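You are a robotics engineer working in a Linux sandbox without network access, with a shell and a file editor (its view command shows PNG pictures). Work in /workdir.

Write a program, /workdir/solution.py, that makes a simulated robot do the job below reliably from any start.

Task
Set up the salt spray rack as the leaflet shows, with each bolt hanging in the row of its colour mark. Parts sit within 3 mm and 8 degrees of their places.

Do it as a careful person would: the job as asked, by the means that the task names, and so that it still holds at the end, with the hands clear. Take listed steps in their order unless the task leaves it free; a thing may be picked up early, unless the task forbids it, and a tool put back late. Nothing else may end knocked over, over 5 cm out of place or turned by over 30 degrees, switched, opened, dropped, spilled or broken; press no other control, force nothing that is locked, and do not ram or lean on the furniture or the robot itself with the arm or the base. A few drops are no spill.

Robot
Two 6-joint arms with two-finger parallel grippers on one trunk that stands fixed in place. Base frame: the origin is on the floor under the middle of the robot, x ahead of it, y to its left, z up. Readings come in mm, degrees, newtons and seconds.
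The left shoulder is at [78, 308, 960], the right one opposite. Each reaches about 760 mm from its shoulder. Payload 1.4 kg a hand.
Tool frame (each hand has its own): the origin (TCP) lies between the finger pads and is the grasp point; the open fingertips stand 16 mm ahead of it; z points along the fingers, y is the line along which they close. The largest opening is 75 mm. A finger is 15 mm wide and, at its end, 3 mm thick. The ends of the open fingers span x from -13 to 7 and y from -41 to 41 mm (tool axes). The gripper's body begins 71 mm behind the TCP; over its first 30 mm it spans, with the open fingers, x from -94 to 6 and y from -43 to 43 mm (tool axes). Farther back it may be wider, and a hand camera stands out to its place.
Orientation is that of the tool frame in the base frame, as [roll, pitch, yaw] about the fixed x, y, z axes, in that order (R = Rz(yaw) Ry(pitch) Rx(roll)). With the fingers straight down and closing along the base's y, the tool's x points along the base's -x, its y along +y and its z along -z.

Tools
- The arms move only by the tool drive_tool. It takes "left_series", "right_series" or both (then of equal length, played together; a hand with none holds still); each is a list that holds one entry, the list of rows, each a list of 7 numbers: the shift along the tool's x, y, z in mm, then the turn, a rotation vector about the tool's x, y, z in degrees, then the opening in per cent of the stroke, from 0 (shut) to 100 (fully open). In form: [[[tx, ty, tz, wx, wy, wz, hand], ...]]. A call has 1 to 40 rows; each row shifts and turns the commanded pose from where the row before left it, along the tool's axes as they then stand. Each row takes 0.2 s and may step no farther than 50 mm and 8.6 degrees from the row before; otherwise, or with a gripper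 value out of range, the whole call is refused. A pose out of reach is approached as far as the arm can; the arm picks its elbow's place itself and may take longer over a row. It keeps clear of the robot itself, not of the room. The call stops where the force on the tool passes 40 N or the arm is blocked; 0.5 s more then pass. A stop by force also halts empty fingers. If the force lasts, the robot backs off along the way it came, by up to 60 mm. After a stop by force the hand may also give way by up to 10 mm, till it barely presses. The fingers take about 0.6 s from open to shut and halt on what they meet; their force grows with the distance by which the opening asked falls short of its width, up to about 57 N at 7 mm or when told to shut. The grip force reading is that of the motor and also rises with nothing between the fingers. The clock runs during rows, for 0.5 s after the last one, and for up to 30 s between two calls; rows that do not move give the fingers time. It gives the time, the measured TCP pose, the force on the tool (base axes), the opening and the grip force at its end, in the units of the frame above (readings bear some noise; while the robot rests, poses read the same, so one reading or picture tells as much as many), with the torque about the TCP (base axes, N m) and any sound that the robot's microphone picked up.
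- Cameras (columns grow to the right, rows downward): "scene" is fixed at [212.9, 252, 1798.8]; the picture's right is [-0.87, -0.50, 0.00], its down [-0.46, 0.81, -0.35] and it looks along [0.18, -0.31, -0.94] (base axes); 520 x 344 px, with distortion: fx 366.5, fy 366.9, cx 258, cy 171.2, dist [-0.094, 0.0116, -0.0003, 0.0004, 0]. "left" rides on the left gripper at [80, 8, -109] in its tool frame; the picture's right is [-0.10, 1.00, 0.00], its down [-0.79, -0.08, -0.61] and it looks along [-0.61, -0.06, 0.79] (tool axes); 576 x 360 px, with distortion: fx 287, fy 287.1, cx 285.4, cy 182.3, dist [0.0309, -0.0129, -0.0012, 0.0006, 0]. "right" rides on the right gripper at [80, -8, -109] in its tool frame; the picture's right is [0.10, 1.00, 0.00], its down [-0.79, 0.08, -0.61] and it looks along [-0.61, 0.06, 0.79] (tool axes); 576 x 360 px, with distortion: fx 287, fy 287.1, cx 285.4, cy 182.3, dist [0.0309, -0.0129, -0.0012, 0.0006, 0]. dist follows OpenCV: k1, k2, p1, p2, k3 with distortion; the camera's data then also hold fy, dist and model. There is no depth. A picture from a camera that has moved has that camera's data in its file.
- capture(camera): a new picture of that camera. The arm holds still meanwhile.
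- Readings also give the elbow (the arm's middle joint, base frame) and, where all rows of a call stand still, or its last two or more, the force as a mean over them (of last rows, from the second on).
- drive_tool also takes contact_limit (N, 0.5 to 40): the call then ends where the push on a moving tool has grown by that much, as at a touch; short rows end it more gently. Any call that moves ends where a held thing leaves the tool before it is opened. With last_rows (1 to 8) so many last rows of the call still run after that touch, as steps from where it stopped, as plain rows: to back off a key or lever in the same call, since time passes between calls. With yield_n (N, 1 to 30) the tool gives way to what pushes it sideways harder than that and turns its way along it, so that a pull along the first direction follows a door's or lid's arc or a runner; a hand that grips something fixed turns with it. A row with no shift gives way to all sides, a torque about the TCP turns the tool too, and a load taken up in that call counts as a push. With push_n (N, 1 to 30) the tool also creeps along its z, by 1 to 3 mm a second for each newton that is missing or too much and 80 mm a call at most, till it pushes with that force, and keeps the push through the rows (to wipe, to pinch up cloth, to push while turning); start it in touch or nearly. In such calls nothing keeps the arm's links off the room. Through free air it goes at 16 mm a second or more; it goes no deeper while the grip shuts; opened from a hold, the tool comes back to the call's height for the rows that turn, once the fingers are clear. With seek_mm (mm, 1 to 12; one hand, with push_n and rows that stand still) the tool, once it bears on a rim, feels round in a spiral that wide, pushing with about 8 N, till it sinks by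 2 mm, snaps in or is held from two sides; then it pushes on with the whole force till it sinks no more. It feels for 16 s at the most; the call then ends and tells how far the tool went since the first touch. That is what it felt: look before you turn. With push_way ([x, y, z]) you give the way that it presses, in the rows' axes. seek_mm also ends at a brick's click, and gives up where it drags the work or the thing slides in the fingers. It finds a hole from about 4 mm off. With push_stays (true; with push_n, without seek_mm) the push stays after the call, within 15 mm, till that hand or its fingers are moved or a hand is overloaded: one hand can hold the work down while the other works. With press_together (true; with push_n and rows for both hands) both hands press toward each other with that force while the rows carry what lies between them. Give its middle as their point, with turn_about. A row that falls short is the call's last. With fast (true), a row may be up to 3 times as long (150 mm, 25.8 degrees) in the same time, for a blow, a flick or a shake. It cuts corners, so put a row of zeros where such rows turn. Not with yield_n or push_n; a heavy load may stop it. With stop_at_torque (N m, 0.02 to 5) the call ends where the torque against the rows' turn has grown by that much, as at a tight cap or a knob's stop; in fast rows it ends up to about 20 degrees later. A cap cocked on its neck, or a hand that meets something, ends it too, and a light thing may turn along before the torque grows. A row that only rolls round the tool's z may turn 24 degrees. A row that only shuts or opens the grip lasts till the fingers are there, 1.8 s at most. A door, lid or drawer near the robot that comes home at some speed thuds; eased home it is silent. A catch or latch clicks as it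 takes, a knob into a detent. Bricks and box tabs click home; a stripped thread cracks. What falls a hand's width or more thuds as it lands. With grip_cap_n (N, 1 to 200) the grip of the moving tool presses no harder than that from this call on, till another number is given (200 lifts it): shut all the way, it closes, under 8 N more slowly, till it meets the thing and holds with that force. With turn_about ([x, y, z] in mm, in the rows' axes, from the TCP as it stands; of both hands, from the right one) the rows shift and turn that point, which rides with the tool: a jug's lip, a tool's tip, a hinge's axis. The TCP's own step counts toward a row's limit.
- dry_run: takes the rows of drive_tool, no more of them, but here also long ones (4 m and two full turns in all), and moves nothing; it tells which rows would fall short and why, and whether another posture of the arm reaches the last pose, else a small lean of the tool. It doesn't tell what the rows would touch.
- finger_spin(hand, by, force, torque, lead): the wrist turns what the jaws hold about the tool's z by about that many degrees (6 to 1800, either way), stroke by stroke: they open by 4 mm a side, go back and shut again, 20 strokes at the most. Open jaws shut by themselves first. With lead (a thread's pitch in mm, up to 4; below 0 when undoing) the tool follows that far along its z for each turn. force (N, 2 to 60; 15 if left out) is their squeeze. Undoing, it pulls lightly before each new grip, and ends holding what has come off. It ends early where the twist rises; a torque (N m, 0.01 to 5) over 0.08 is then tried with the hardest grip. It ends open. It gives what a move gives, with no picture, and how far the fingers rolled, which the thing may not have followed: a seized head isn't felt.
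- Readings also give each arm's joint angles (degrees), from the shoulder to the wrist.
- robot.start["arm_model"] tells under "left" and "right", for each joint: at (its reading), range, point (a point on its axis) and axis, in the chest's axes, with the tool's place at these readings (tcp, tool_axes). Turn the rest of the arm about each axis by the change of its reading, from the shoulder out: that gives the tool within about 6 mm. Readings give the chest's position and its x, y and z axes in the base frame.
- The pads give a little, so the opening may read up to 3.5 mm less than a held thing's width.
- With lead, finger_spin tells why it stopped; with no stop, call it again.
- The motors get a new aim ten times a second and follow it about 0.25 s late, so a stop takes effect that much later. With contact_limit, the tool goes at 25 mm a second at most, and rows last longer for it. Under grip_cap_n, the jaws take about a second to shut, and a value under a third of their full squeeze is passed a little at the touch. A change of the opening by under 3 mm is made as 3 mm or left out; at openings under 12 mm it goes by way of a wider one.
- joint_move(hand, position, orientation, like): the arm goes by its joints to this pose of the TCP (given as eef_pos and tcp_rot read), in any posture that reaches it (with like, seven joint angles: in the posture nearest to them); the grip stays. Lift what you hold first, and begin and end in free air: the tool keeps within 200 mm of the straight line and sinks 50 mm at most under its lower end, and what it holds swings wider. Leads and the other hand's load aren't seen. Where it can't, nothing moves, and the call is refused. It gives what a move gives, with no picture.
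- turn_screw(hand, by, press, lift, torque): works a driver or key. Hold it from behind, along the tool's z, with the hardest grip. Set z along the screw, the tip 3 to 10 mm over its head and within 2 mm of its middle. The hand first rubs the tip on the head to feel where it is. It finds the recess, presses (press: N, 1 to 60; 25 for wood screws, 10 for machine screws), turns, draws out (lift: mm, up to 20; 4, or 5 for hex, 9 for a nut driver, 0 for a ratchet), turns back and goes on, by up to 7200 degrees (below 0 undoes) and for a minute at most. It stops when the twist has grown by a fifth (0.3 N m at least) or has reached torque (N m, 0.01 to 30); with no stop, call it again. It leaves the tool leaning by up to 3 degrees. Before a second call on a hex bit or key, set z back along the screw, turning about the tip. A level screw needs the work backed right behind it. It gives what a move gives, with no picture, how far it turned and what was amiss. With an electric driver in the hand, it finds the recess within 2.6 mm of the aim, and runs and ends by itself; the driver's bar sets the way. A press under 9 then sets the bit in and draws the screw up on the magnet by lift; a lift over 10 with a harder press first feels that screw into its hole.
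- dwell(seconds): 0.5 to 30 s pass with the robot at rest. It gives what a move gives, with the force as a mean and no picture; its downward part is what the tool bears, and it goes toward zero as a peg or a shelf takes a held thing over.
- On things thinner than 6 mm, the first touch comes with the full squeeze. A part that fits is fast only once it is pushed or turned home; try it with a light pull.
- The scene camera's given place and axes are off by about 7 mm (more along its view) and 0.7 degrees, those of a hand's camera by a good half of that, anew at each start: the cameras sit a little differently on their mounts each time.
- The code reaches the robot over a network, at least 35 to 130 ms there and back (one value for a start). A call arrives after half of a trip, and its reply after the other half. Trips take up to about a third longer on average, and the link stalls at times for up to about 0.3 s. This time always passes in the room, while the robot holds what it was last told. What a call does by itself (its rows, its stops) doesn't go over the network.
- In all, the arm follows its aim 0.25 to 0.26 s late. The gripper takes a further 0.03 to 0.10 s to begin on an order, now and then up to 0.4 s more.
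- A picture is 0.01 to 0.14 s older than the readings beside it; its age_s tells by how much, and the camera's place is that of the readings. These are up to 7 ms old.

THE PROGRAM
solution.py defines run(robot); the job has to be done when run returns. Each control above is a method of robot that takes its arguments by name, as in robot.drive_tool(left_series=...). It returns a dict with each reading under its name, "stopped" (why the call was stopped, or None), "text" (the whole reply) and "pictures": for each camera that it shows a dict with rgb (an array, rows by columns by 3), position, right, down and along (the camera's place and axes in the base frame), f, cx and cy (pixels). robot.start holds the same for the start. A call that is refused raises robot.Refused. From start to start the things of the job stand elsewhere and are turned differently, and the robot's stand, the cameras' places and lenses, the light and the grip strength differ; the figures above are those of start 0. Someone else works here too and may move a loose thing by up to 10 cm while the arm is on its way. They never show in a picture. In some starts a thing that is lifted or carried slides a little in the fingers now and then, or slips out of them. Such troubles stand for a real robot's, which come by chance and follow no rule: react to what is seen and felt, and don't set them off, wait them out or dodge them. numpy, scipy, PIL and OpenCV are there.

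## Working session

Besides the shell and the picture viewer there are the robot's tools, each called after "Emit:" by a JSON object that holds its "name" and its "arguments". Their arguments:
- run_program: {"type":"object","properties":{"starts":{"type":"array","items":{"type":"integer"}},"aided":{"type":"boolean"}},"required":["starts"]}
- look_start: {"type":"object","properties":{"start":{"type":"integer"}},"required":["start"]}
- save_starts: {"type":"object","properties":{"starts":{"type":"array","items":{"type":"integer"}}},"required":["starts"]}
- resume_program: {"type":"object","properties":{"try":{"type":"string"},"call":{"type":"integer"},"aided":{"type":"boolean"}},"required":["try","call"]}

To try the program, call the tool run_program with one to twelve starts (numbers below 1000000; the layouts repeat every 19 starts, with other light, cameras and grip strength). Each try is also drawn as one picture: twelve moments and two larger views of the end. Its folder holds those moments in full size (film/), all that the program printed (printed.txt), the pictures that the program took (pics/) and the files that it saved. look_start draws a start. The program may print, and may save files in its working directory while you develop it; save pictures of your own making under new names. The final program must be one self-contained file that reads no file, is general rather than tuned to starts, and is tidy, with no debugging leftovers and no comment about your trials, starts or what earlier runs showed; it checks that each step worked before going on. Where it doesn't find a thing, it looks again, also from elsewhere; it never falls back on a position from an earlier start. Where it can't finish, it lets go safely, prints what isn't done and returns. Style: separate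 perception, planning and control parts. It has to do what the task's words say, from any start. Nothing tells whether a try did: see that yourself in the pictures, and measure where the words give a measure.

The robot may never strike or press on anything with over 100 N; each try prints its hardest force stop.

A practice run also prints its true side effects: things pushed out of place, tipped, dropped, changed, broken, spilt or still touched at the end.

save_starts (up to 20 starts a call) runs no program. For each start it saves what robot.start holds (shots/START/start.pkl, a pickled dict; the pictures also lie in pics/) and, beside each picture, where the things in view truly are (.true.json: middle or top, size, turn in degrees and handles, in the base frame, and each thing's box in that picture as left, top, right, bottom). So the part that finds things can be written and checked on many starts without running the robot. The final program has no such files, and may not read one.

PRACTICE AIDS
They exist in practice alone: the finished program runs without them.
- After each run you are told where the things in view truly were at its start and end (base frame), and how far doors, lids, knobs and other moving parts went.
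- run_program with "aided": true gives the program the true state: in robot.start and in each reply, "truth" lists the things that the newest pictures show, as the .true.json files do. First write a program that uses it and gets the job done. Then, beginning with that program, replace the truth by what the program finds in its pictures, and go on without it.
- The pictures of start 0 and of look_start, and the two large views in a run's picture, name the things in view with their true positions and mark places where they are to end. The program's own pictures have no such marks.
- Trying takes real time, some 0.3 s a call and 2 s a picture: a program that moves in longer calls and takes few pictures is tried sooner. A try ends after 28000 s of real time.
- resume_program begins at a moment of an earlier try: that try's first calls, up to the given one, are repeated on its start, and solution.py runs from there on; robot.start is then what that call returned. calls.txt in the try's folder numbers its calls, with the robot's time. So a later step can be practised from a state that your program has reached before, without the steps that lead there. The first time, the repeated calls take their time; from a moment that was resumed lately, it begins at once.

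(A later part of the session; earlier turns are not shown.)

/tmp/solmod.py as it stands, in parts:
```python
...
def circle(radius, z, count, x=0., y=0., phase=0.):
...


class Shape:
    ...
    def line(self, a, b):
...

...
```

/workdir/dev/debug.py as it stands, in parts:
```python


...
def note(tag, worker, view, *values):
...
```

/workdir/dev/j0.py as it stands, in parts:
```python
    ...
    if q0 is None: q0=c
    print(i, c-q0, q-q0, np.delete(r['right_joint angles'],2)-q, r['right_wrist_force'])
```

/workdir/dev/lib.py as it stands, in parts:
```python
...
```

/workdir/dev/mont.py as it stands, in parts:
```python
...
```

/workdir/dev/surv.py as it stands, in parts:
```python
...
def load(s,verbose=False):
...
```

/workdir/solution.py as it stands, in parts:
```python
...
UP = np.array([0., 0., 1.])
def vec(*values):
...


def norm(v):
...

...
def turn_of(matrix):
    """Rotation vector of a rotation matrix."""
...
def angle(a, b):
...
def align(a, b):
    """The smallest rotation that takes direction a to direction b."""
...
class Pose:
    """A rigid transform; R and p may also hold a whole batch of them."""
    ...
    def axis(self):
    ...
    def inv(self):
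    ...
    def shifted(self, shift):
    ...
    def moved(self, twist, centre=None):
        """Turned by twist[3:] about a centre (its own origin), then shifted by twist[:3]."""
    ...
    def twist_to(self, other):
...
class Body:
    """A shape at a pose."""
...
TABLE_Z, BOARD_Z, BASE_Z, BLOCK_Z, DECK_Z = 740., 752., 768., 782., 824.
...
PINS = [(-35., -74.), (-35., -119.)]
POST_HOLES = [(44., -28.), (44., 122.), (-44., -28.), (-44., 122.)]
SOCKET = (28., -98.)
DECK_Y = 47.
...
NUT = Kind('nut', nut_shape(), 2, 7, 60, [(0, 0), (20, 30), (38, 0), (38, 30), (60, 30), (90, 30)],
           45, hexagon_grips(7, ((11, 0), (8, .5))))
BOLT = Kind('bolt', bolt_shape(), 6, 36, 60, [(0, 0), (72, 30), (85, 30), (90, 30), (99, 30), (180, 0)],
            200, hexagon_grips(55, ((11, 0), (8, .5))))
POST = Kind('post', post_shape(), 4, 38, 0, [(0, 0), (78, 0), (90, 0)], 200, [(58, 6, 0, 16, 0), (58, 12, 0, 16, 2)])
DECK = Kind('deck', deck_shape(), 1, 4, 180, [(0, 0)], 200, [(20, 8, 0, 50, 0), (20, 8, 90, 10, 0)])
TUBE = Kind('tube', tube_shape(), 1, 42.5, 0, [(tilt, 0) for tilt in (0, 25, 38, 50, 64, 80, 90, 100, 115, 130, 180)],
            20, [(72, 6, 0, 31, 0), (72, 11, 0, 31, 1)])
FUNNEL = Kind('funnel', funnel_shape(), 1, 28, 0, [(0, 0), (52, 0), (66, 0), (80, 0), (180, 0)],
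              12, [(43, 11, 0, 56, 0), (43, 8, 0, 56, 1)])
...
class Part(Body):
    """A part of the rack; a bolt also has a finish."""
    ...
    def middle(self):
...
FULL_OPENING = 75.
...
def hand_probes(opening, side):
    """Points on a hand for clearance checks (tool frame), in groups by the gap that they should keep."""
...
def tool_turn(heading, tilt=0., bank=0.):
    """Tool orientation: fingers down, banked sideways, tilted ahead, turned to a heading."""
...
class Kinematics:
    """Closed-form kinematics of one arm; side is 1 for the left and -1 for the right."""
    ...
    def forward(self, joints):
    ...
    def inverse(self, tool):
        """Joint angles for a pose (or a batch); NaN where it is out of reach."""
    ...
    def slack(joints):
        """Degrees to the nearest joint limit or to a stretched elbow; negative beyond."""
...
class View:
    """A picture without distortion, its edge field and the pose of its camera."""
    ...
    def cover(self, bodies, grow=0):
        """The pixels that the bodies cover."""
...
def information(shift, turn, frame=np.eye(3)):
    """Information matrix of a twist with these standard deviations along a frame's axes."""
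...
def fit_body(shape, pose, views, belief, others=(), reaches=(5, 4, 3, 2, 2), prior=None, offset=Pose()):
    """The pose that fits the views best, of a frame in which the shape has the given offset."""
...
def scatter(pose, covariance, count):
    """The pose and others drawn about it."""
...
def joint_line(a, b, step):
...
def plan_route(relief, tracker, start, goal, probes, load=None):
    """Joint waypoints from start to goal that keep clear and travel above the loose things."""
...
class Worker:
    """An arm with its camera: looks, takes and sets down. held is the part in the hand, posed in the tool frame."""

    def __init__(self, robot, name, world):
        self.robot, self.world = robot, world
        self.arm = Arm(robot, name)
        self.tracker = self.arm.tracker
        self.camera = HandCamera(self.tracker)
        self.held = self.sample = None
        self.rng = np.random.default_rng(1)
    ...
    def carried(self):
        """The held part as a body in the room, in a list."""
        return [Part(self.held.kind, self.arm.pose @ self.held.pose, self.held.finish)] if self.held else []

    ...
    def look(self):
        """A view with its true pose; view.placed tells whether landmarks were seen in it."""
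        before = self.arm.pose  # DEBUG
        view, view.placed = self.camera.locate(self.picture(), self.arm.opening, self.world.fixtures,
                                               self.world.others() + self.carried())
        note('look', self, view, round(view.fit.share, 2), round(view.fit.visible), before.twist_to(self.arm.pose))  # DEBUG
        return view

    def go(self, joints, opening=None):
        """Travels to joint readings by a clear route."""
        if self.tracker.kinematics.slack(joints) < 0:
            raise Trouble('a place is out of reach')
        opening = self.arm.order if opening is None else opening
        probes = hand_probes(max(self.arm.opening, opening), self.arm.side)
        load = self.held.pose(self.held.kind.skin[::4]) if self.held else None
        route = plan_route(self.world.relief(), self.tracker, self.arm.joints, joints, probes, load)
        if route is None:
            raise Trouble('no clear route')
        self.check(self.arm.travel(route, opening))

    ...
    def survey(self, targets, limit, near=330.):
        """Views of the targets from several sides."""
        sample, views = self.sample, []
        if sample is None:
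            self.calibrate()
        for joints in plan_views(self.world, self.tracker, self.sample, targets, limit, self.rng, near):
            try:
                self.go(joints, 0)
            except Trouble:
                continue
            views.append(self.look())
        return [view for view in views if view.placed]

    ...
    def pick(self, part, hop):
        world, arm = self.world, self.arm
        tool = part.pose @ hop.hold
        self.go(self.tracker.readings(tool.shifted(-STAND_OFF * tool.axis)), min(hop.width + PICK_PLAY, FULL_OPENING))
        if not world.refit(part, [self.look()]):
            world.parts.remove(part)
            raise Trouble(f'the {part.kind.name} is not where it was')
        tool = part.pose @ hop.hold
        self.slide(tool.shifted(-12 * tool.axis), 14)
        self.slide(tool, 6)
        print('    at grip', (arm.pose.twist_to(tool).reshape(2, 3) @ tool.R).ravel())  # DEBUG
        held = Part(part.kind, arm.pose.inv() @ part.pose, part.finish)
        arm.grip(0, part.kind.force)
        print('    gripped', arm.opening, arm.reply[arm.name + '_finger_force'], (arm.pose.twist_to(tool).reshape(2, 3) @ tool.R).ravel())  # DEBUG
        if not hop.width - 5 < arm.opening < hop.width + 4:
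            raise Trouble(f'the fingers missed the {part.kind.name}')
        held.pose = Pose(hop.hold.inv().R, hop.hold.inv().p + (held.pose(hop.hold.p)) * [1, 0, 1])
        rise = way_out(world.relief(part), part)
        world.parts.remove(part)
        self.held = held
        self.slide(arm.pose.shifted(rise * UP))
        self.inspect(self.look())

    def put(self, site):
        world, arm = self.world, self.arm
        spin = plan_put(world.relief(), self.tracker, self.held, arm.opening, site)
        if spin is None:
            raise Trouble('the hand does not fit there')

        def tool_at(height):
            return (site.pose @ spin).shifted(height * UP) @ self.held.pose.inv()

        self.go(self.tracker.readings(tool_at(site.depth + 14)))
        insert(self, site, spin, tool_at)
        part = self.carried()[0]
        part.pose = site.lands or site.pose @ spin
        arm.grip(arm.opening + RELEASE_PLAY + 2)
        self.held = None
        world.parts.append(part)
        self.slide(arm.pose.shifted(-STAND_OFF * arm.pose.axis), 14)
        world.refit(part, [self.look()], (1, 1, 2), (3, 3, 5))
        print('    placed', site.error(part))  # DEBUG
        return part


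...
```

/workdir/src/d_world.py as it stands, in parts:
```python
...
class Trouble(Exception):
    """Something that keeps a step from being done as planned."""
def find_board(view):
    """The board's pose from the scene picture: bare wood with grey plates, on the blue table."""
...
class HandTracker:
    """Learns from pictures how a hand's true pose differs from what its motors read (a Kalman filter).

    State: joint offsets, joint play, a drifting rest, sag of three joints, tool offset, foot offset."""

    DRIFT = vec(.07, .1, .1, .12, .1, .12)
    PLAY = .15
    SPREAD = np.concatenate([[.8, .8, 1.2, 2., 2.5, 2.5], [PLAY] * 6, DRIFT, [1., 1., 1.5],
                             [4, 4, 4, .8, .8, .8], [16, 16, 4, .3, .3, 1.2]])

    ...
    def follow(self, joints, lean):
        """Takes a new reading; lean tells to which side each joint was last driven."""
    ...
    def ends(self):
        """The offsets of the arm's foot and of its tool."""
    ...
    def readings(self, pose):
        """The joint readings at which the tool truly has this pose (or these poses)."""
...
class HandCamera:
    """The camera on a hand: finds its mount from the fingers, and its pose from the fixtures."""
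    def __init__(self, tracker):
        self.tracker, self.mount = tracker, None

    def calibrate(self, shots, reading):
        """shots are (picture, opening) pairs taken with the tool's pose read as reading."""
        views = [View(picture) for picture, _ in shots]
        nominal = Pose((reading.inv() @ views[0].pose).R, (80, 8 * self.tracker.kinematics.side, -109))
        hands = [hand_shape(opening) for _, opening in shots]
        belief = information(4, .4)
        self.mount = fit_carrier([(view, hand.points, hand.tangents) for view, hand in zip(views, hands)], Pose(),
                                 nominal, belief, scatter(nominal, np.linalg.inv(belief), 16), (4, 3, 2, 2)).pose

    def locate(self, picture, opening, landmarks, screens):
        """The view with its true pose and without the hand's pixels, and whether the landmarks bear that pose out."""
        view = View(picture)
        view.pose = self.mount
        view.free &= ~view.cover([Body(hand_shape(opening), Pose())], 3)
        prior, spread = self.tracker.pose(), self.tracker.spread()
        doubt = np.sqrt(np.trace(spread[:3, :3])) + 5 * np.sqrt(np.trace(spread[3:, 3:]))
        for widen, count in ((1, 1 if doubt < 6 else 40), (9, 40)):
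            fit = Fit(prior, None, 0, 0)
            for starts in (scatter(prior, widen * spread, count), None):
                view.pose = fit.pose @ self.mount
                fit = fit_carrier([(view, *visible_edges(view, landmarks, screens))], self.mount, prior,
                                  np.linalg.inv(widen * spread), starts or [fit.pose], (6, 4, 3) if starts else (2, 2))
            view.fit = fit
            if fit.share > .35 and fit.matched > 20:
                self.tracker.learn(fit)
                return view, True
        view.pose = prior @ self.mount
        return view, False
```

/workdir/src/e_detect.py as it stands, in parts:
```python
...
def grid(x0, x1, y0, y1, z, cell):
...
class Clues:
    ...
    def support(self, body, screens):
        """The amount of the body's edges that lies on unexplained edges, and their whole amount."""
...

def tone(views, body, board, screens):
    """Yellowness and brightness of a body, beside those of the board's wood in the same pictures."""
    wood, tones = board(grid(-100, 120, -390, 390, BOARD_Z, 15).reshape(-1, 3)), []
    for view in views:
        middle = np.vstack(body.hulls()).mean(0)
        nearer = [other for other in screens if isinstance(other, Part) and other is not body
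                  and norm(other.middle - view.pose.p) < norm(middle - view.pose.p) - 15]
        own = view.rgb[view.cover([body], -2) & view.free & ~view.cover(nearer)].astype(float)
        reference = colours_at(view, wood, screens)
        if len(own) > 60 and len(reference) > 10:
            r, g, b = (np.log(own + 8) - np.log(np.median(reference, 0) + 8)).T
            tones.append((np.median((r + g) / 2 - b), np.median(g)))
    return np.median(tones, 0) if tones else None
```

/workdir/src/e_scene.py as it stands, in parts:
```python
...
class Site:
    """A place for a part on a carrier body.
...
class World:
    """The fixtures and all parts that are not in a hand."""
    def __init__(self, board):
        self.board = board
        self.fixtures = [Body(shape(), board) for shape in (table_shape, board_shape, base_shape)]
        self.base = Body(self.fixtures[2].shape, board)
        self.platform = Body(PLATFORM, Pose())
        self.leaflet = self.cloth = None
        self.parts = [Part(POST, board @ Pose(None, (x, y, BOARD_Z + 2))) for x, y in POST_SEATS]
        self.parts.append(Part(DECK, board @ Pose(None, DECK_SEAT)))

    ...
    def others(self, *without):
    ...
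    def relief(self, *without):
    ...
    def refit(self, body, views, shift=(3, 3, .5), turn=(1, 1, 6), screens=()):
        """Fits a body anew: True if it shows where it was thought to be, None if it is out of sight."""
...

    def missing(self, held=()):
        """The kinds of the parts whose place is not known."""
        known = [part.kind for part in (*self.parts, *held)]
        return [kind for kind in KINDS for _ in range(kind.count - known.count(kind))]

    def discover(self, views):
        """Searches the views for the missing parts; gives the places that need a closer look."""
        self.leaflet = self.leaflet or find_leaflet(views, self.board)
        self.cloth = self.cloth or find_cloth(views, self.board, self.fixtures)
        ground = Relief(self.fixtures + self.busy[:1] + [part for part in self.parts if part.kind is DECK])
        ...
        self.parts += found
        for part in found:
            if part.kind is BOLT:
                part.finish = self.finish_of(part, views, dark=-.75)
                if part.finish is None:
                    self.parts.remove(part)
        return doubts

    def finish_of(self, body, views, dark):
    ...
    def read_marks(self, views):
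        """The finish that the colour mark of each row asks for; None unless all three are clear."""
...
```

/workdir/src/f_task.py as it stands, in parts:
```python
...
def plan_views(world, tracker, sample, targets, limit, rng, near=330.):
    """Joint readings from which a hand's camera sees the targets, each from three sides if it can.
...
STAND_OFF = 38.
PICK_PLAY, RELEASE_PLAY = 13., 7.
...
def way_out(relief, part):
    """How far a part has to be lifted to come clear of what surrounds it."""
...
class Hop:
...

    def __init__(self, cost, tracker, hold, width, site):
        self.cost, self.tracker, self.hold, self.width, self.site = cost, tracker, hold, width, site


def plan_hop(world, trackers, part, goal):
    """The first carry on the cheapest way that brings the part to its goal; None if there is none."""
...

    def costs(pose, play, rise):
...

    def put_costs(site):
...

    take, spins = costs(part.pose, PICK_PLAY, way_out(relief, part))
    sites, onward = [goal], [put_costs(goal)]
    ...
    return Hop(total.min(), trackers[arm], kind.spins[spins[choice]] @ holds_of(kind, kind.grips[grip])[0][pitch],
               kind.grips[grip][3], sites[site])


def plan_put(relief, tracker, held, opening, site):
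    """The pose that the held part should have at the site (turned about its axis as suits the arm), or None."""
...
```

```bash
cd /workdir; for s in 22 3; do grep -v dwell runs/008_start$s/printed.txt | cut -c1-170; grep -n dwell runs/008_start$s/printed.txt | head -1; done; grep -n -i "stop" runs/008_start22/calls.txt | head; sed -n 1,40p runs/008_start22/calls.txt | cut -c1-200
```

```text
    look 1 l t 11.9 0.46 808 [-11.39  -9.56  -1.07  -0.97   0.03  -2.99]
    look 2 l t 14.6 0.65 903 [-4.57 -1.86  1.06  0.39 -0.77  0.24]
    look 3 l t 16.6 0.64 892 [ 4.73  0.96 -0.53  0.39  0.2  -0.03]
    look 4 l t 18.7 0.58 986 [-1.51 -2.24 -1.02  0.71  0.27  0.09]
    look 5 l t 21.8 0.65 582 [-1.53 -1.16 -0.84  0.38 -0.19  0.19]
base 25 step 2 8 0 1 mean [-0.97 -0.49  0.15  0.02 -0.34  0.6  -0.2  -0.07  0.17] sd [0.81 0.41 1.15 0.07 0.33 0.88 0.55 0.17 0.08]
base 25 step 4 6 0 1 mean [-0.53  0.05  0.81 -0.02 -0.33  0.46 -0.16 -0.04  0.04] sd [0.51 0.57 1.01 0.1  0.27 0.7  0.47 0.14 0.12]
base 25 step 4 6 2 1 mean [-1.06 -0.1   0.1  -0.01 -0.   -0.01  0.25 -0.06 -0.05] sd [0.96 0.71 1.98 0.09 0.34 0.67 0.47 0.12 0.06]
base 25 step 8 4 0 1 mean [-0.87  0.9  -0.04 -0.13  0.04 -0.06  0.23 -0.06 -0.02] sd [1.32 0.47 1.63 0.07 0.38 0.64 0.28 0.08 0.09]
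base 25 step 4 6 0 0 mean [-2.08  0.39 -3.45 -0.04  0.36  0.12  0.13  0.07  0.11] sd [1.27 0.29 2.97 0.03 0.39 0.35 0.23 0.03 0.04]
base 25 step 1 14 0 1 mean [-1.73  1.36 -1.84 -0.19  0.17  0.12  0.15 -0.11 -0.14] sd [1.34 0.44 3.15 0.07 0.63 1.12 0.77 0.12 0.13]
base 0 step 2 8 0 1 mean [-0.81  1.76  6.31 -0.24 -0.75  0.05  0.67 -0.13 -0.14] sd [0.45 0.45 0.17 0.07 0.26 0.52 0.41 0.11 0.14]
base 0 step 4 6 0 1 mean [-2.    2.62  6.07 -0.31 -1.24  1.07  0.13 -0.07 -0.28] sd [1.85 0.59 0.09 0.08 0.33 0.69 0.28 0.11 0.1 ]
base 0 step 4 6 2 1 mean [-1.02  2.65  6.2  -0.32 -0.91  0.38  0.44 -0.15 -0.33] sd [0.77 0.54 0.15 0.09 0.12 0.25 0.29 0.14 0.09]
base 0 step 8 4 0 1 mean [-0.8   3.35  6.02 -0.36 -1.2   0.98 -0.09 -0.02 -0.38] sd [1.71 0.72 0.21 0.1  0.27 0.55 0.64 0.12 0.11]
base 0 step 4 6 0 0 mean [-2.21  2.43  6.1  -0.23 -0.52 -0.34  1.25  0.06 -0.44] sd [2.07 0.53 0.26 0.05 0.2  0.45 0.67 0.03 0.03]
base 0 step 1 14 0 1 mean [-1.57  4.24  6.27 -0.5  -0.71 -0.02  0.85 -0.19 -0.61] sd [0.72 0.79 0.17 0.11 0.25 0.51 0.31 0.14 0.16]
    look 6 l t 267.8 0.6 538 [ 0.6  -1.67 -2.66 -0.43 -0.08  0.09]
base 25 step 2 8 0 1 mean [-1.22  4.78  1.66 -0.6  -0.31  0.21  0.15  0.01 -0.65] sd [0.47 0.59 0.32 0.09 0.07 0.1  0.12 0.07 0.08]
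base 25 step 4 6 0 1 mean [-1.07  4.24  1.17 -0.55 -0.31  0.31 -0.03 -0.02 -0.62] sd [0.58 0.46 0.6  0.07 0.16 0.28 0.23 0.05 0.08]
base 25 step 4 6 2 1 mean [-2.48  3.22  0.87 -0.4  -0.51  0.81 -0.2   0.06 -0.53] sd [1.03 0.31 0.61 0.07 0.26 0.53 0.35 0.11 0.11]
base 25 step 8 4 0 1 mean [-2.4   3.26 -0.15 -0.38 -0.42  0.87 -0.38  0.13 -0.52] sd [0.86 0.66 0.91 0.11 0.36 0.52 0.3  0.1  0.13]
base 25 step 4 6 0 0 mean [-2.87  1.93 -0.85 -0.21 -0.61  1.37 -0.79  0.17 -0.26] sd [0.91 0.81 1.14 0.1  0.12 0.2  0.11 0.03 0.15]
base 25 step 1 14 0 1 mean [-3.23  3.96 -0.2  -0.47 -0.74  1.45 -0.77  0.16 -0.57] sd [0.71 0.72 0.48 0.12 0.11 0.21 0.17 0.1  0.15]
base 0 step 2 8 0 1 mean [-0.58  6.03 11.9  -0.71 -1.78  0.4   0.91  0.16 -0.8 ] sd [1.23 0.66 1.34 0.1  0.16 0.38 0.23 0.14 0.16]
base 0 step 4 6 0 1 mean [-1.7   6.75 11.06 -0.81 -1.88  0.81  0.65  0.16 -0.96] sd [0.92 0.93 1.33 0.12 0.19 0.6  0.54 0.05 0.22]
base 0 step 4 6 2 1 mean [-2.03  6.31 10.78 -0.74 -2.11  1.28  0.26  0.22 -0.8 ] sd [0.69 0.17 1.05 0.02 0.18 0.2  0.21 0.05 0.15]
base 0 step 8 4 0 1 mean [-0.42  6.83 12.62 -0.75 -2.19  0.9   0.46  0.32 -0.81] sd [0.86 0.75 1.51 0.06 0.19 0.35 0.28 0.07 0.12]
base 0 step 4 6 0 0 mean [-5.76  5.03  7.66 -0.57 -1.4   1.03  1.01  0.34 -0.66] sd [1.21 1.17 1.46 0.13 0.22 0.36 0.18 0.02 0.19]
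base 0 step 1 14 0 1 mean [-2.68  6.65 10.89 -0.8  -1.7   0.62  1.04  0.18 -0.93] sd [2.2  0.65 1.61 0.11 0.19 0.35 0.14 0.15 0.15]
7:      dwell 0.5 [-0.1   0.    0.01]      dwell 3 [-0.31  0.11 -0.48][ 1.  1.  1. -1.  1.  1.]
    look 1 l t 12.3 0.58 868 [-9.93 10.5   1.77  0.89 -0.67 -2.48]
    look 2 l t 15.2 0.59 959 [ 3.23  0.64 -4.    1.08  0.4  -0.08]
    look 3 l t 17.6 0.63 983 [ 0.5  -2.52  1.79 -0.12 -0.38 -0.22]
    look 4 l t 20.6 0.61 945 [-0.91  0.47 -4.41  0.4   0.26  0.04]
    look 5 l t 23.8 0.66 562 [1.52 0.05 0.32 0.2  0.08 0.08]
base 25 step 2 8 0 1 mean [-1.74 -0.76 -2.35  0.1  -0.13  0.75 -0.33 -0.01  0.13] sd [1.4  0.7  3.31 0.07 0.4  0.93 0.58 0.09 0.15]
base 25 step 4 6 0 1 mean [-1.56 -0.7  -0.11  0.08 -0.84  1.67 -0.89  0.04  0.18] sd [1.09 0.54 1.29 0.08 0.48 1.04 0.64 0.13 0.07]
base 25 step 4 6 2 1 mean [-2.67 -0.36 -0.18  0.03 -1.22  2.45 -1.24  0.01  0.18] sd [1.03 0.59 2.2  0.07 0.24 0.49 0.28 0.09 0.11]
base 25 step 8 4 0 1 mean [-1.92 -0.12  0.41  0.02 -1.15  2.18 -1.16  0.04  0.05] sd [0.95 0.6  2.36 0.1  0.21 0.42 0.37 0.16 0.07]
base 25 step 4 6 0 0 mean [-3.59 -0.3  -1.35  0.03 -0.92  2.13 -0.85  0.03  0.1 ] sd [1.16 0.25 3.38 0.03 0.42 0.51 0.31 0.03 0.03]
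base 25 step 1 14 0 1 mean [-4.48 -0.13 -1.21  0.04 -1.77  3.77 -1.9   0.12  0.1 ] sd [0.55 0.19 0.85 0.05 0.24 0.5  0.38 0.12 0.12]
base 0 step 2 8 0 1 mean [-4.51  1.17  4.73 -0.11 -2.28  3.43 -1.27  0.06 -0.1 ] sd [0.79 0.92 0.11 0.11 0.2  0.4  0.34 0.1  0.18]
base 0 step 4 6 0 1 mean [-4.07  1.25  4.96 -0.11 -2.53  3.88 -1.68  0.11 -0.03] sd [0.99 0.39 0.26 0.06 0.25 0.49 0.24 0.11 0.14]
base 0 step 4 6 2 1 mean [-5.51  1.71  4.91 -0.14 -3.03  4.87 -2.16  0.17 -0.08] sd [0.88 0.64 0.1  0.06 0.34 0.69 0.61 0.11 0.1 ]
base 0 step 8 4 0 1 mean [-4.68  1.9   4.89 -0.12 -3.04  4.9  -2.37  0.29 -0.06] sd [1.07 0.52 0.28 0.07 0.12 0.27 0.24 0.11 0.11]
base 0 step 4 6 0 0 mean [-6.99  1.02  4.92 -0.01 -2.85  4.53 -1.51  0.33 -0.03] sd [1.94 0.43 0.11 0.04 0.37 0.74 0.58 0.03 0.06]
base 0 step 1 14 0 1 mean [-6.83  1.75  5.06 -0.13 -3.69  6.15 -2.89  0.22 -0.09] sd [0.32 0.46 0.21 0.04 0.29 0.54 0.45 0.1  0.12]
    look 6 l t 270.6 0.62 513 [ 0.38 -0.89  0.38 -0.15 -0.09 -0.05]
base 25 step 2 8 0 1 mean [-8.36  2.01 -1.04 -0.16 -2.13  4.29 -2.4   0.35 -0.05] sd [0.55 0.94 1.07 0.07 0.11 0.26 0.25 0.11 0.15]
base 25 step 4 6 0 1 mean [-7.89  1.27 -1.25 -0.12 -2.11  4.27 -2.51  0.27  0.05] sd [0.51 0.26 0.58 0.08 0.15 0.31 0.23 0.11 0.09]
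base 25 step 4 6 2 1 mean [-7.07  1.39 -1.66 -0.08 -1.86  3.89 -2.36  0.4   0.06] sd [0.59 0.52 0.82 0.09 0.14 0.25 0.17 0.09 0.13]
base 25 step 8 4 0 1 mean [-6.48  2.2  -1.87 -0.19 -1.8   3.81 -2.43  0.39 -0.01] sd [0.47 0.67 0.59 0.11 0.12 0.14 0.12 0.1  0.14]
base 25 step 4 6 0 0 mean [-5.64 -0.07 -2.77  0.13 -1.66  3.72 -2.59  0.48  0.4 ] sd [0.43 1.04 0.73 0.13 0.16 0.17 0.13 0.03 0.13]
base 25 step 1 14 0 1 mean [-6.1   2.39 -3.58 -0.2  -1.42  3.53 -2.42  0.44  0.05] sd [0.75 1.07 1.09 0.12 0.28 0.24 0.2  0.08 0.23]
base 0 step 2 8 0 1 mean [-4.04  5.04  9.35 -0.53 -2.63  2.63 -0.7   0.45 -0.3 ] sd [0.75 0.63 0.74 0.11 0.2  0.34 0.26 0.12 0.1 ]
base 0 step 4 6 0 1 mean [-4.63  5.43  8.55 -0.61 -3.02  3.49 -1.51  0.41 -0.34] sd [0.69 0.42 0.92 0.09 0.26 0.34 0.21 0.1  0.13]
base 0 step 4 6 2 1 mean [-4.99  5.17  8.35 -0.54 -3.1   3.7  -1.66  0.48 -0.41] sd [0.62 0.63 0.97 0.08 0.2  0.22 0.12 0.1  0.12]
base 0 step 8 4 0 1 mean [-3.06  5.91 10.37 -0.65 -3.24  3.36 -1.55  0.46 -0.33] sd [1.06 0.68 1.39 0.09 0.19 0.52 0.47 0.16 0.15]
base 0 step 4 6 0 0 mean [-7.11  4.03  6.88 -0.41 -2.75  3.56 -1.19  0.51 -0.04] sd [1.61 0.76 0.89 0.09 0.23 0.37 0.23 0.03 0.16]
base 0 step 1 14 0 1 mean [-2.45  6.52 11.18 -0.74 -2.81  2.41 -0.66  0.42 -0.35] sd [1.7  0.45 1.04 0.09 0.13 0.3  0.07 0.13 0.13]
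7:      dwell 0.5 [-0.1   0.1  -0.19]      dwell 3 [-0.2   0.1  -0.39][ 1.  1.  1. -1.  1.  1.]
1 3.6 s drive_tool
2 5.5 s drive_tool
3 6.4 s drive_tool
4 6.5 s capture
5 7.6 s drive_tool
6 7.7 s capture
7 9.0 s drive_tool
8 9.1 s capture
9 11.9 s drive_tool
10 11.9 s capture
11 14.6 s drive_tool
12 14.6 s capture
13 16.6 s drive_tool
14 16.7 s capture
15 18.7 s drive_tool
16 18.8 s capture
17 21.8 s drive_tool
18 21.8 s capture
19 24.7 s drive_tool
20 27.3 s drive_tool
21 29.9 s drive_tool
22 32.4 s drive_tool
23 35.0 s drive_tool
24 37.5 s drive_tool
25 38.6 s dwell
26 42.1 s dwell
27 44.5 s drive_tool
28 46.8 s drive_tool
29 49.2 s drive_tool
30 51.5 s drive_tool
31 53.9 s drive_tool
32 56.5 s drive_tool
33 57.5 s dwell
34 61.0 s dwell
35 63.8 s drive_tool
36 66.5 s drive_tool
37 69.3 s drive_tool
38 72.0 s drive_tool
39 74.8 s drive_tool
40 77.6 s drive_tool
```

```bash
cd /workdir
cat > dev/j1.py <<'E'
from lib import *
W=np.full((900,1500,3),255,np.uint8)
for r,s in enumerate((22,3)):
    log=pickle.load(open(f'/workdir/runs/008_start{s}/ex.pkl','rb'))
    e=np.array([l[6] for l in log])
    y0=225+450*r
    cv2.line(W,(0,y0),(1500,y0),(0,0,0))
    for k,c in enumerate(((0,0,255),(0,160,0),(255,0,0))):
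        P=np.column_stack([np.arange(len(e))*10+10,y0-e[:,k]*18]).astype(np.int32)
        cv2.polylines(W,[P],False,c,1)
        for p in P: cv2.circle(W,tuple(int(v) for v in p),2,c,-1)
    for i in range(0,len(e),6): cv2.line(W,(i*10+5,y0-200),(i*10+5,y0+200),(210,210,210))
cv2.imwrite('/workdir/v/a.png',W)
E
cd dev; python j1.py
```

```text
(no output)
```

View /workdir/v/a.png

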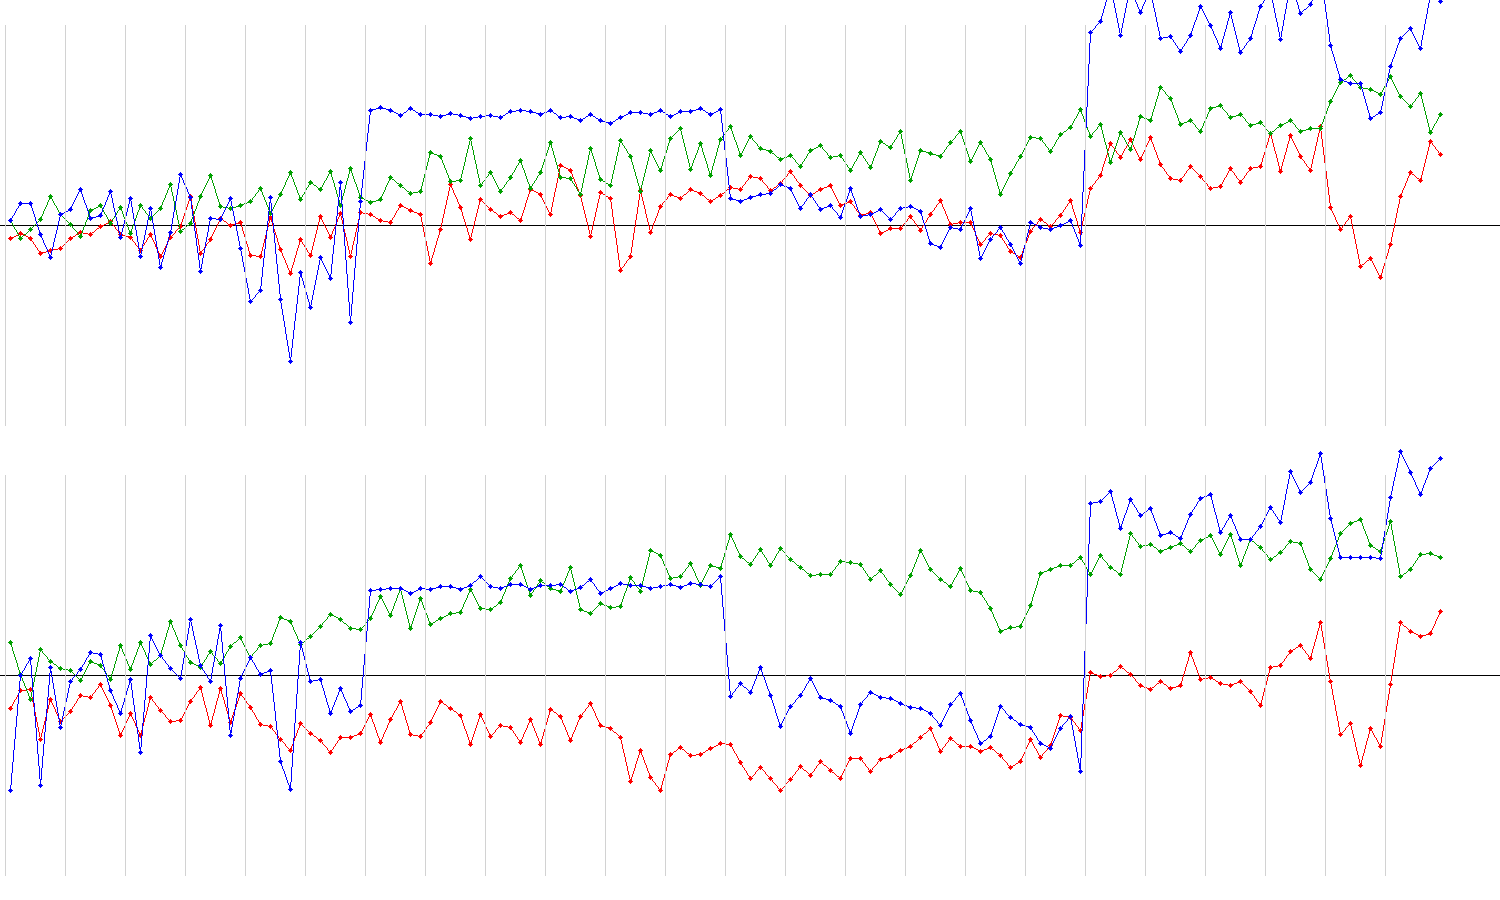

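```bash
cd /workdir; cat > src/g_arm.py <<'E'


# ======================================================================================
# Control: one arm
# ======================================================================================

class Arm:
    """Drives one arm by joint readings, with its joints' friction and sag allowed for."""

    FRICTION = vec(.27, .75, .45, .6, .42, .45)

    def __init__(self, robot, name):
        self.robot, self.name = robot, name
        self.side = 1 if name == 'left' else -1
        self.kinematics = Kinematics(self.side)
        self.tracker = HandTracker(self.kinematics)
        self.lean, self.order = np.zeros(6), FULL_OPENING
        self._read(robot.start)
        self.command = self.joints

    def _read(self, reply):
        self.reply = reply  # DEBUG
        turn = Rotation.from_euler('xyz', reply[self.name + '_tcp_rot'], degrees=True).as_matrix()
        self.reading = Pose(turn, reply[self.name + '_eef_pos'])
        self.joints = self.kinematics.inverse(self.reading)
        if np.isnan(self.joints).any():
            self.joints = np.delete(reply[self.name + '_joint angles'], 2)
        self.opening = reply[self.name + '_opening']
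        self.tracker.follow(self.joints, self.lean)

    @property
    def pose(self):
        """The true pose of the tool."""
        return self.tracker.pose()

    def play(self, commands, opening=None, **options):
        """Sends joint commands as rows, one after the other."""
        if opening is not None:
            self.order = float(np.clip(opening, 0, FULL_OPENING))
        rows, last = [], self.kinematics.forward(self.command)
        for command in commands:
            twist = last.twist_to(self.kinematics.forward(command))
            count = 1 + int(max(norm(twist[:3]) / 48, norm(twist[3:]) / 8.3))
            for _ in range(count):
                rows.append([float(v) for v in (*(twist.reshape(2, 3) @ last.R / count).ravel(),
                                                self.order / FULL_OPENING * 100)])
                last = last.moved(twist / count)
        for first in range(0, len(rows), 40):
            reply = self.robot.drive_tool(**{self.name + '_series': [rows[first:first + 40]]}, **options)
            self._read(reply)
            if reply['stopped']:
                self.command = self.joints
                raise Trouble(f"a move was stopped: {reply['stopped']}")
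        self.command = commands[-1]

    def trace(self, path, opening=None, free=True):
        """Follows joint readings row by row, leading each joint by its friction.

        Where the path ends in free air, what it falls short by is allowed for in the next moves."""
        commands, at, driven = [], self.joints, np.zeros(6)
        for goal in path:
            moving = abs(goal - at) > .08
            driven, at = np.where(moving, np.sign(goal - at), driven), np.where(moving, goal, at)
            commands.append(goal + driven * self.FRICTION)
        self.lean = np.where(driven, driven, self.lean)
        self.play(commands + commands[-1:], opening)
        if free:
            error = self.joints - path[-1]
            self.command = self.command + error - np.clip(error, -self.FRICTION, self.FRICTION) * np.where(driven, .5, 1)

    def travel(self, waypoints, opening, speed=36.):
        """Follows straight joint lines at an eased pace (speed in mm a row)."""
        dense = np.vstack([joint_line(a, b, .5) for a, b in zip(waypoints, waypoints[1:])])
        tool = self.kinematics.forward(dense)
        turning = np.maximum(angle(tool.axis[1:], tool.axis[:-1]), angle(tool.R[1:, :, 0], tool.R[:-1, :, 0]))
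        length = np.append(0, np.cumsum(np.maximum(norm(np.diff(tool.p, axis=0)), 5 * turning) + 1e-6))
        count = 2 + int(length[-1] / speed)
        pace = np.minimum(1, np.minimum(np.arange(count) + 1, count - np.arange(count)) / 2.5)
        marks = np.cumsum(pace) / pace.sum() * length[-1]
        self.trace(np.column_stack([np.interp(marks, length, column) for column in dense.T]), opening)

    def slide(self, poses, step=10., free=True):
        """Moves the tool along straight lines through true poses (step in mm a row)."""
        path = []
        for start, goal in zip([self.pose, *poses], poses):
            twist = start.twist_to(goal)
            shares = np.linspace(0, 1, 2 + int(max(norm(twist[:3]), 4 * norm(twist[3:])) / step))[1:]
            path += [self.tracker.readings(start.moved(share * twist)) for share in shares]
        if not np.isfinite(path).all():
            raise Trouble('a place is out of reach')
        self.trace(path, free=free)

    def reach(self, goal, step=10., within=3.):
        """Slides to a pose in free air, and again till it is there."""
        for _ in range(4):
            self.slide([goal], step)
            print('    reach', self.pose.twist_to(goal))  # DEBUG
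            if norm(self.pose.p - goal.p) < within:
                break

    def grip(self, opening, force=200):
        """Opens or shuts the fingers, pressing with that force at the most."""
        self.play([self.command] * 2, opening, grip_cap_n=force)
E
cat > src/h_worker.py <<'E'


# ======================================================================================
# Control: one hand at work
# ======================================================================================

class Worker:
    """An arm with its camera: looks, takes and sets down. held is the part in the hand, posed in the tool frame."""

    def __init__(self, robot, name, world):
        self.robot, self.world = robot, world
        self.arm = Arm(robot, name)
        self.tracker = self.arm.tracker
        self.camera = HandCamera(self.tracker)
        self.held = None
        self.rng = np.random.default_rng(1)

    def picture(self):
        return self.robot.capture(camera=self.arm.name)['pictures'][self.arm.name]

    def carried(self):
        """The held part as a body in the room, in a list."""
        return [Part(self.held.kind, self.arm.pose @ self.held.pose, self.held.finish)] if self.held else []

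    def calibrate(self):
        shots = []
        for opening in (FULL_OPENING, 40, 0):
            self.arm.grip(opening)
            shots.append((self.picture(), self.arm.opening))
        self.camera.calibrate(shots, self.arm.reading)

    def look(self):
        """A view with its true pose; view.placed tells whether landmarks were seen in it."""
        before = self.arm.pose  # DEBUG
        view, view.placed = self.camera.locate(self.picture(), self.arm.opening, self.world.fixtures,
                                               self.world.others() + self.carried())
        self.world.platform.pose = self.tracker.ends()[0]
        note('look', self, view, round(view.fit.share, 2), round(view.fit.visible), before.twist_to(self.arm.pose))  # DEBUG
        return view

    def go(self, joints, opening=None):
        """Travels to joint readings by a clear route."""
        if self.arm.kinematics.slack(joints) < 0:
            raise Trouble('a place is out of reach')
        opening = self.arm.order if opening is None else opening
        probes = hand_probes(max(self.arm.opening, opening), self.arm.side)
        load = self.held.pose(self.held.kind.skin[::4]) if self.held else None
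        route = plan_route(self.world.relief(), self.tracker, self.arm.joints, joints, probes, load)
        if route is None:
            raise Trouble('no clear route')
        self.arm.travel(route, opening)

    def park(self):
        """Takes the hand up and out to its side, clear of the work and of the other arm."""
        joints = self.arm.kinematics.inverse(Pose(tool_turn(20 * self.arm.side), (240, 480 * self.arm.side, 1000)))
        if abs(self.arm.joints - joints).max() > 5:
            self.go(joints)

    def survey(self, targets, limit, near=330.):
        """Views of the targets from several sides."""
        views = []
        for joints in plan_views(self.world, self.tracker, self.camera.sample, targets, limit, self.rng, near):
            try:
                self.go(joints, 0)
            except Trouble:
                continue
            views.append(self.look())
        return [view for view in views if view.placed]

    def inspect(self, firm=False):
        """Looks, and finds how the held part sits in the fingers; firm if it still stands on its support."""
        view = self.look()
        pose = fit_held(self.held, view, self.camera.mount, firm)
        if pose is None:
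            raise Trouble(f'the {self.held.kind.name} does not show in the hand')
        self.held.pose = pose
        return view

    def pick(self, part, hop):
        """Takes a part and lifts it clear."""
        world, arm = self.world, self.arm
        tool = part.pose @ hop.hold
        self.go(self.tracker.readings(tool.shifted(-STAND_OFF * tool.axis)), min(hop.width + hop.play, FULL_OPENING))
        if not world.refit(part, [self.look()]):
            world.lose(part)
            raise Trouble(f'the {part.kind.name} is not where it was')
        tool, lead = part.pose @ hop.hold, np.zeros(3)
        for _ in range(4):
            arm.reach(tool.shifted(-14 * tool.axis))
            arm.slide([tool.shifted(lead)], 4, free=False)
            miss = tool.p - arm.pose.p
            print('    at grip', miss @ tool.R, turn_of(tool.R.T @ arm.pose.R))  # DEBUG
            if (abs(miss @ tool.R) < (1.8, 2.2, 1.5)).all():
                break
            lead += np.clip(.6 * miss, -2, 2)
        if norm(miss) > 4:
            world.lose(part)
            raise Trouble(f'the fingers do not get round the {part.kind.name}')
        centre = (part.pose.inv() @ arm.pose).p
        arm.grip(0, part.kind.force)
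        print('    gripped', arm.opening, arm.reply[arm.name + '_finger_force'])  # DEBUG
        if not hop.width - 5 < arm.opening < hop.width + 4:
            world.lose(part)
            raise Trouble(f'the fingers missed the {part.kind.name}')
        rise = way_out(world.relief(part), part)
        world.parts.remove(part)
        self.held = Part(part.kind, centred(arm.pose.inv() @ part.pose, hop.hold), part.finish)
        self.inspect(firm=True)
        arm.reach(arm.pose.shifted(rise * UP), 8, 4)

    def put(self, site):
        """Sets the held part down at a site, lets go and draws back; gives the part if it shows there."""
        world, arm = self.world, self.arm
        self.inspect()
        spin = plan_put(world.relief(), self.tracker, self.held, arm.opening, site)
        if spin is None:
            raise Trouble('the hand does not fit there')
        self.go(self.tracker.readings((site.pose @ spin).shifted((site.depth + 16) * UP) @ self.held.pose.inv()))
        self.lower(site, spin)
        part = self.carried()[0]
        part.pose = site.lands or site.pose
        arm.grip(arm.opening + RELEASE_PLAY + 2)
        self.held = None
        world.parts.append(part)
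        arm.slide([arm.pose.shifted(-STAND_OFF * arm.pose.axis)], 10)
        if not world.refit(part, [self.look()], (1.5, 1.5, 1), (1.5, 1.5, 5)):
            world.lose(part)
            raise Trouble(f'the {part.kind.name} does not show where it was set down')
        print('    placed', np.array(site.error(part)))  # DEBUG

    def lower(self, site, spin):
        """Lowers the held part to its seat; where it meets a rim, it is lifted, aimed anew and tried again."""
        arm, lead = self.arm, np.zeros(6)

        def aim(height):
            return (site.pose @ spin).shifted(height * UP).moved(lead) @ self.held.pose.inv()

        def offset():
            return (site.pose @ spin).twist_to(arm.pose @ self.held.pose)

        arm.reach(aim(site.depth + 15))
        arm.slide([aim(site.depth + 7)], 3)
        view = self.inspect()
        if site.depth:
            self.world.refit(site.carrier, [view], (.7, .7, .2), (.05, .05, .3), self.carried())
        print('    hover', offset())  # DEBUG
        for attempt in range(20 if site.depth else 0):
            arm.slide([aim(site.depth + 9), aim(site.depth - 8)], 3, free=False)
            print('    peck', attempt, offset(), 'lead', lead, arm.reply[arm.name + '_wrist_force'])  # DEBUG
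            if offset()[2] > site.depth - 4:
                self.inspect()
                print('      seen', offset())  # DEBUG
            if offset()[2] < site.depth - 3.5:
                break
            lead -= np.clip(offset() * vec(.5, .5, 0, .3, .3, .5), -2, 2)
        else:
            if site.depth:
                raise Trouble(f'the {self.held.kind.name} does not go into its place')
        floor = release_height(self.world.relief(), aim(0), arm.opening, arm.side)
        for press in (1, 4, 8):
            arm.slide([aim(floor - press)], 5, free=False)
            print('    down', floor, offset(), arm.reply[arm.name + '_wrist_force'])  # DEBUG
            if offset()[2] < floor + 1.5:
                return
        if offset()[2] > floor + 4:
            raise Trouble(f'the {self.held.kind.name} sticks on its way down')
E
python - <<'E'
import re
def sub(f,a,b,n=1):
    s=open(f).read(); assert a in s,(f,a); open(f,'w').write(s.replace(a,b,n))
f='/workdir/src/d_world.py'
sub(f,"self.tracker, self.mount = tracker, None","self.tracker, self.mount, self.sample = tracker, None, None")
sub(f,"""(4, 3, 2, 2)).pose

    def locate""","""(4, 3, 2, 2)).pose
        self.sample = views[-1]
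        self.sample.free &= ~self.sample.cover([Body(hands[-1], Pose())], 3)

    def locate""")
sub(f,"for widen, count in ((1, 1 if doubt < 6 else 40), (9, 40)):","for widen, count in ((1, 1 if doubt < 6 else 40), (9 if doubt < 6 else 2, 40 if doubt < 6 else 160)):")
open(f,'a').write('''

def centred(pose, hold):
    """A part's pose in the tool frame, after the fingers have squared it and drawn it to their middle."""
    turn = align(pose.R @ hold.R[:, 1], vec(0, 1, 0)) @ pose.R
    return Pose(turn, pose(hold.p) * [1, 0, 1] - turn @ hold.p)


def fit_held(held, view, mount, firm):
    """The held part's pose in the tool frame, or None; it is taken to have slid only where that fits much better."""
    tool = view.pose @ mount.inv()
    part = tool @ held.pose
    grip = Pose(part.R, tool(vec(0, 0, 9)))
    offset, loose = grip.inv() @ part, information((3, .6, 3), (1, 8, 2), tool.R)
    steady = information((1.2, 1.2, .25), (1, 1, 2)) if firm else information(.3, (.4, .7, .6), tool.R)
    fit = fit_body(held.shape, grip, [view], steady, offset=offset)
    slid = max((fit_body(held.shape, start, [view], loose, prior=grip, offset=offset)
                for start in scatter(grip, np.linalg.inv(loose), 1 if fit.share > .4 else 14)), key=lambda one: one.share)
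    print('    inspect', round(fit.share, 2), round(slid.share, 2), round(fit.visible), held.pose.twist_to(tool.inv() @ fit.pose @ offset), held.pose.twist_to(tool.inv() @ slid.pose @ offset))  # DEBUG
    fit = slid if slid.share > fit.share + .06 else fit
    return tool.inv() @ fit.pose @ offset if fit.share > .25 or fit.visible < 20 else None
''')
f='/workdir/src/e_scene.py'
sub(f,"""        self.leaflet = self.cloth = None
""","""        self.leaflet = self.cloth = None
        self.hints = []
""")
sub(f,"""    def missing(self""","""    def lose(self, part):
        \"\"\"Forgets where a part is, but keeps the place as a hint for the search.\"\"\"
        if part in self.parts:
            self.parts.remove(part)
        self.hints.append(part.middle)

    def missing(self""")
sub(f,"""        for part in found:
            if part.kind is BOLT:""","""        for part in found:
            part.pose = levelled(part, ground)
            if part.kind is BOLT:""")
sub(f,"""                if part.finish is None:
                    self.parts.remove(part)
""","""                if part.finish is None:
                    self.parts.remove(part)
            print('  found', part.kind.name, part.finish, part.middle, part.pose.axis)  # DEBUG
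""")
f='/workdir/src/e_detect.py'
sub(f,"def tone(",'''def levelled(part, ground):
    """The pose of a part, set square on the ground if it very nearly stands on one of its ends."""
    way = UP * np.sign(part.pose.axis[2])
    if angle(part.pose.axis, way) > 4:
        return part.pose
    pose = part.pose.moved(np.append(np.zeros(3), turn_of(align(part.pose.axis, way))), part.middle)
    gap = ground.gap(pose(part.kind.skin)).min()
    return pose.shifted(-gap * UP) if abs(gap) < 2.5 else pose


def tone(''')
f='/workdir/src/f_task.py'
sub(f,"""    def __init__(self, cost, tracker, hold, width, site):
        self.cost, self.tracker, self.hold, self.width, self.site = cost, tracker, hold, width, site
""","""    def __init__(self, cost, tracker, hold, width, play, site):
        self.cost, self.tracker, self.hold, self.width, self.play, self.site = cost, tracker, hold, width, play, site
""")
sub(f,"def plan_hop(world, trackers, part, goal):","def plan_hop(world, trackers, part, goal, play=PICK_PLAY):")
sub(f,"take, spins = costs(part.pose, PICK_PLAY, way_out(relief, part))","take, spins = costs(part.pose, play, way_out(relief, part))")
sub(f,"kind.grips[grip][3], sites[site])","kind.grips[grip][3], play, sites[site])")
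open(f,'a').write('''

def release_height(relief, tool, opening, side):
    """How far above this pose the tool has to stay for its fingers to open freely."""
    fingers = np.vstack([np.vstack(hand_probes(width, side)[:2]) for width in (opening, opening + RELEASE_PLAY)])
    return np.clip(1 - relief.gap(tool(fingers)).min(), 0, 10)
''')
E
cat > src/i_job.py <<'E'


# ======================================================================================
# The job
# ======================================================================================

class Step:
    """One part of the rack: its kind and finish, and where it belongs in the base's frame."""

    def __init__(self, name, kind, place, depth, slide=0., finish=None, rests_on=None):
        self.name, self.kind, self.place, self.depth, self.slide = name, kind, place, depth, slide
        self.finish, self.rests_on = finish, rests_on

    def suits(self, part):
        return part.kind is self.kind and part.finish == self.finish

    def nominal(self, world):
        return Site(world.base, Pose(None, self.place), self.depth, self.slide)

    def part(self, world):
        """The part that sits in this step's place, if any."""
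        return next((part for part in world.parts if self.suits(part)
                     and (np.array(self.nominal(world).error(part)) < (2.8, 6.5)).all()), None)

    def site(self, world):
        """The place, tied to the part that carries it."""
        site, carrier = self.nominal(world), self.rests_on and self.rests_on.part(world)
        if carrier is None:
            return site
        seat = self.rests_on.nominal(world).pose
        spins = carrier.pose @ carrier.kind.spins
        carrier.pose = spins[norm(turn_of(spins.R @ seat.R.T)).argmin()]
        return Site(carrier, seat.inv() @ site.pose, self.depth, self.slide)


def leaflet_steps(rows):
    """The steps in the leaflet's order; rows tells the row that is marked for each finish."""
    deck = Step('the deck', DECK, (0, DECK_Y, DECK_Z), 10)
    tube = Step('the collector tube', TUBE, (*SOCKET, BASE_Z - 10), 10)
    return [*(Step('a nut', NUT, (x, y, BASE_Z), 20, 6) for x, y in PINS),
            *(Step('a post', POST, (x, y, BASE_Z - 10), 10) for x, y in POST_HOLES), deck,
            *(Step(f'a {finish} bolt', BOLT, (x, DECK_Y + rows[finish], DECK_Z - 42.5), 50, 8, finish, deck)
              for finish in ('zinc', 'yellow', 'black') for x in (34, -34)),
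            tube, Step('the funnel', FUNNEL, (*SOCKET, 834), 9, rests_on=tube)]


class Job:
    """Finds the things, and brings them to their places one after the other."""

    def __init__(self, robot):
        self.robot = robot
        board = find_board(View(robot.start['pictures']['scene']))
        self.world = World(board)
        self.workers = [Worker(robot, name, self.world) for name in ('left', 'right')]
        self.steps = []

    def take_turn(self, worker):
        """Gives the work place to one arm."""
        for other in self.workers:
            if other is not worker:
                other.park()
        return worker

    def area(self, x0, x1, y0, y1):
        return self.world.board(grid(x0, x1, y0, y1, 775, 30).reshape(-1, 3))

    def look_around(self):
        left, right = self.workers
        for worker in self.workers:
            worker.park()
            worker.calibrate()
        views = self.take_turn(left).survey(self.area(-100, 160, -100, 380), 4)
        views += self.take_turn(right).survey(self.area(-190, 190, -520, -40), 8)
        for part in list(self.world.parts):
            if self.world.refit(part, views, (2, 2, .5), (.5, .5, 2)) is False:
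                self.world.lose(part)
        self.world.hints += self.world.discover(views)[:2]
        self.steps = leaflet_steps(self.world.read_marks(views))

    def search(self):
        """Looks for the missing parts: closely where there are hints, else all over the table."""
        world = self.world
        hints, world.hints = world.hints, []
        for hint in hints:
            if world.missing():
                worker = self.take_turn(self.workers[int(hint[1] < 0)])
                targets = grid(-105, 105, -105, 105, 775, 30).reshape(-1, 3) + hint * [1, 1, 0]
                world.discover(worker.survey(targets, 5, 260))
        if world.missing() and not hints:
            views = self.take_turn(self.workers[1]).survey(self.area(-220, 200, -580, 40), 10)
            views += self.take_turn(self.workers[0]).survey(self.area(-220, 200, -40, 500), 6)
            world.hints += world.discover(views)[:2]

    def recover(self, worker):
        """Brings a hand back to a safe state after trouble."""
        arm = worker.arm
        if worker.held:
            raise RuntimeError('held')
        arm.grip(arm.opening + RELEASE_PLAY)
        arm.slide([arm.pose.shifted(-STAND_OFF * arm.pose.axis)])

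    def work_on(self, step):
        """One carry toward getting a step done."""
        world = self.world
        placed = [other.part(world) for other in self.steps]
        parts = [part for part in world.parts if step.suits(part) and part not in placed]
        if world.missing() and (world.hints or not parts):
            return self.search()
        trackers, site = [worker.tracker for worker in self.workers], step.site(world)
        hops = [(hop, part) for part in parts for hop in [plan_hop(world, trackers, part, site)] if hop]
        if not hops:
            raise RuntimeError('no plan')
        hop, part = min(hops, key=lambda option: option[0].cost)
        worker = self.take_turn(self.workers[trackers.index(hop.tracker)])
        try:
            worker.pick(part, hop)
            worker.put(hop.site)
        except Trouble as trouble:
            print('  trouble:', trouble)
            self.recover(worker)

    def run(self):
        self.look_around()
        for _ in range(40):
            step = next((step for step in self.steps if step.part(self.world) is None), None)
            if step is None:
                break
            print('STEP', step.name, step.place)  # DEBUG
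            self.work_on(step)
        for worker in self.workers:
            worker.park()


def run(robot):
    Job(robot).run()
E
cat > dev/build.sh <<'E'
#!/bin/bash
cd /workdir; cat src/*.py dev/debug.py "$@" > solution.py; python -m py_compile solution.py
E
bash dev/build.sh
```

```text
(no output)
```

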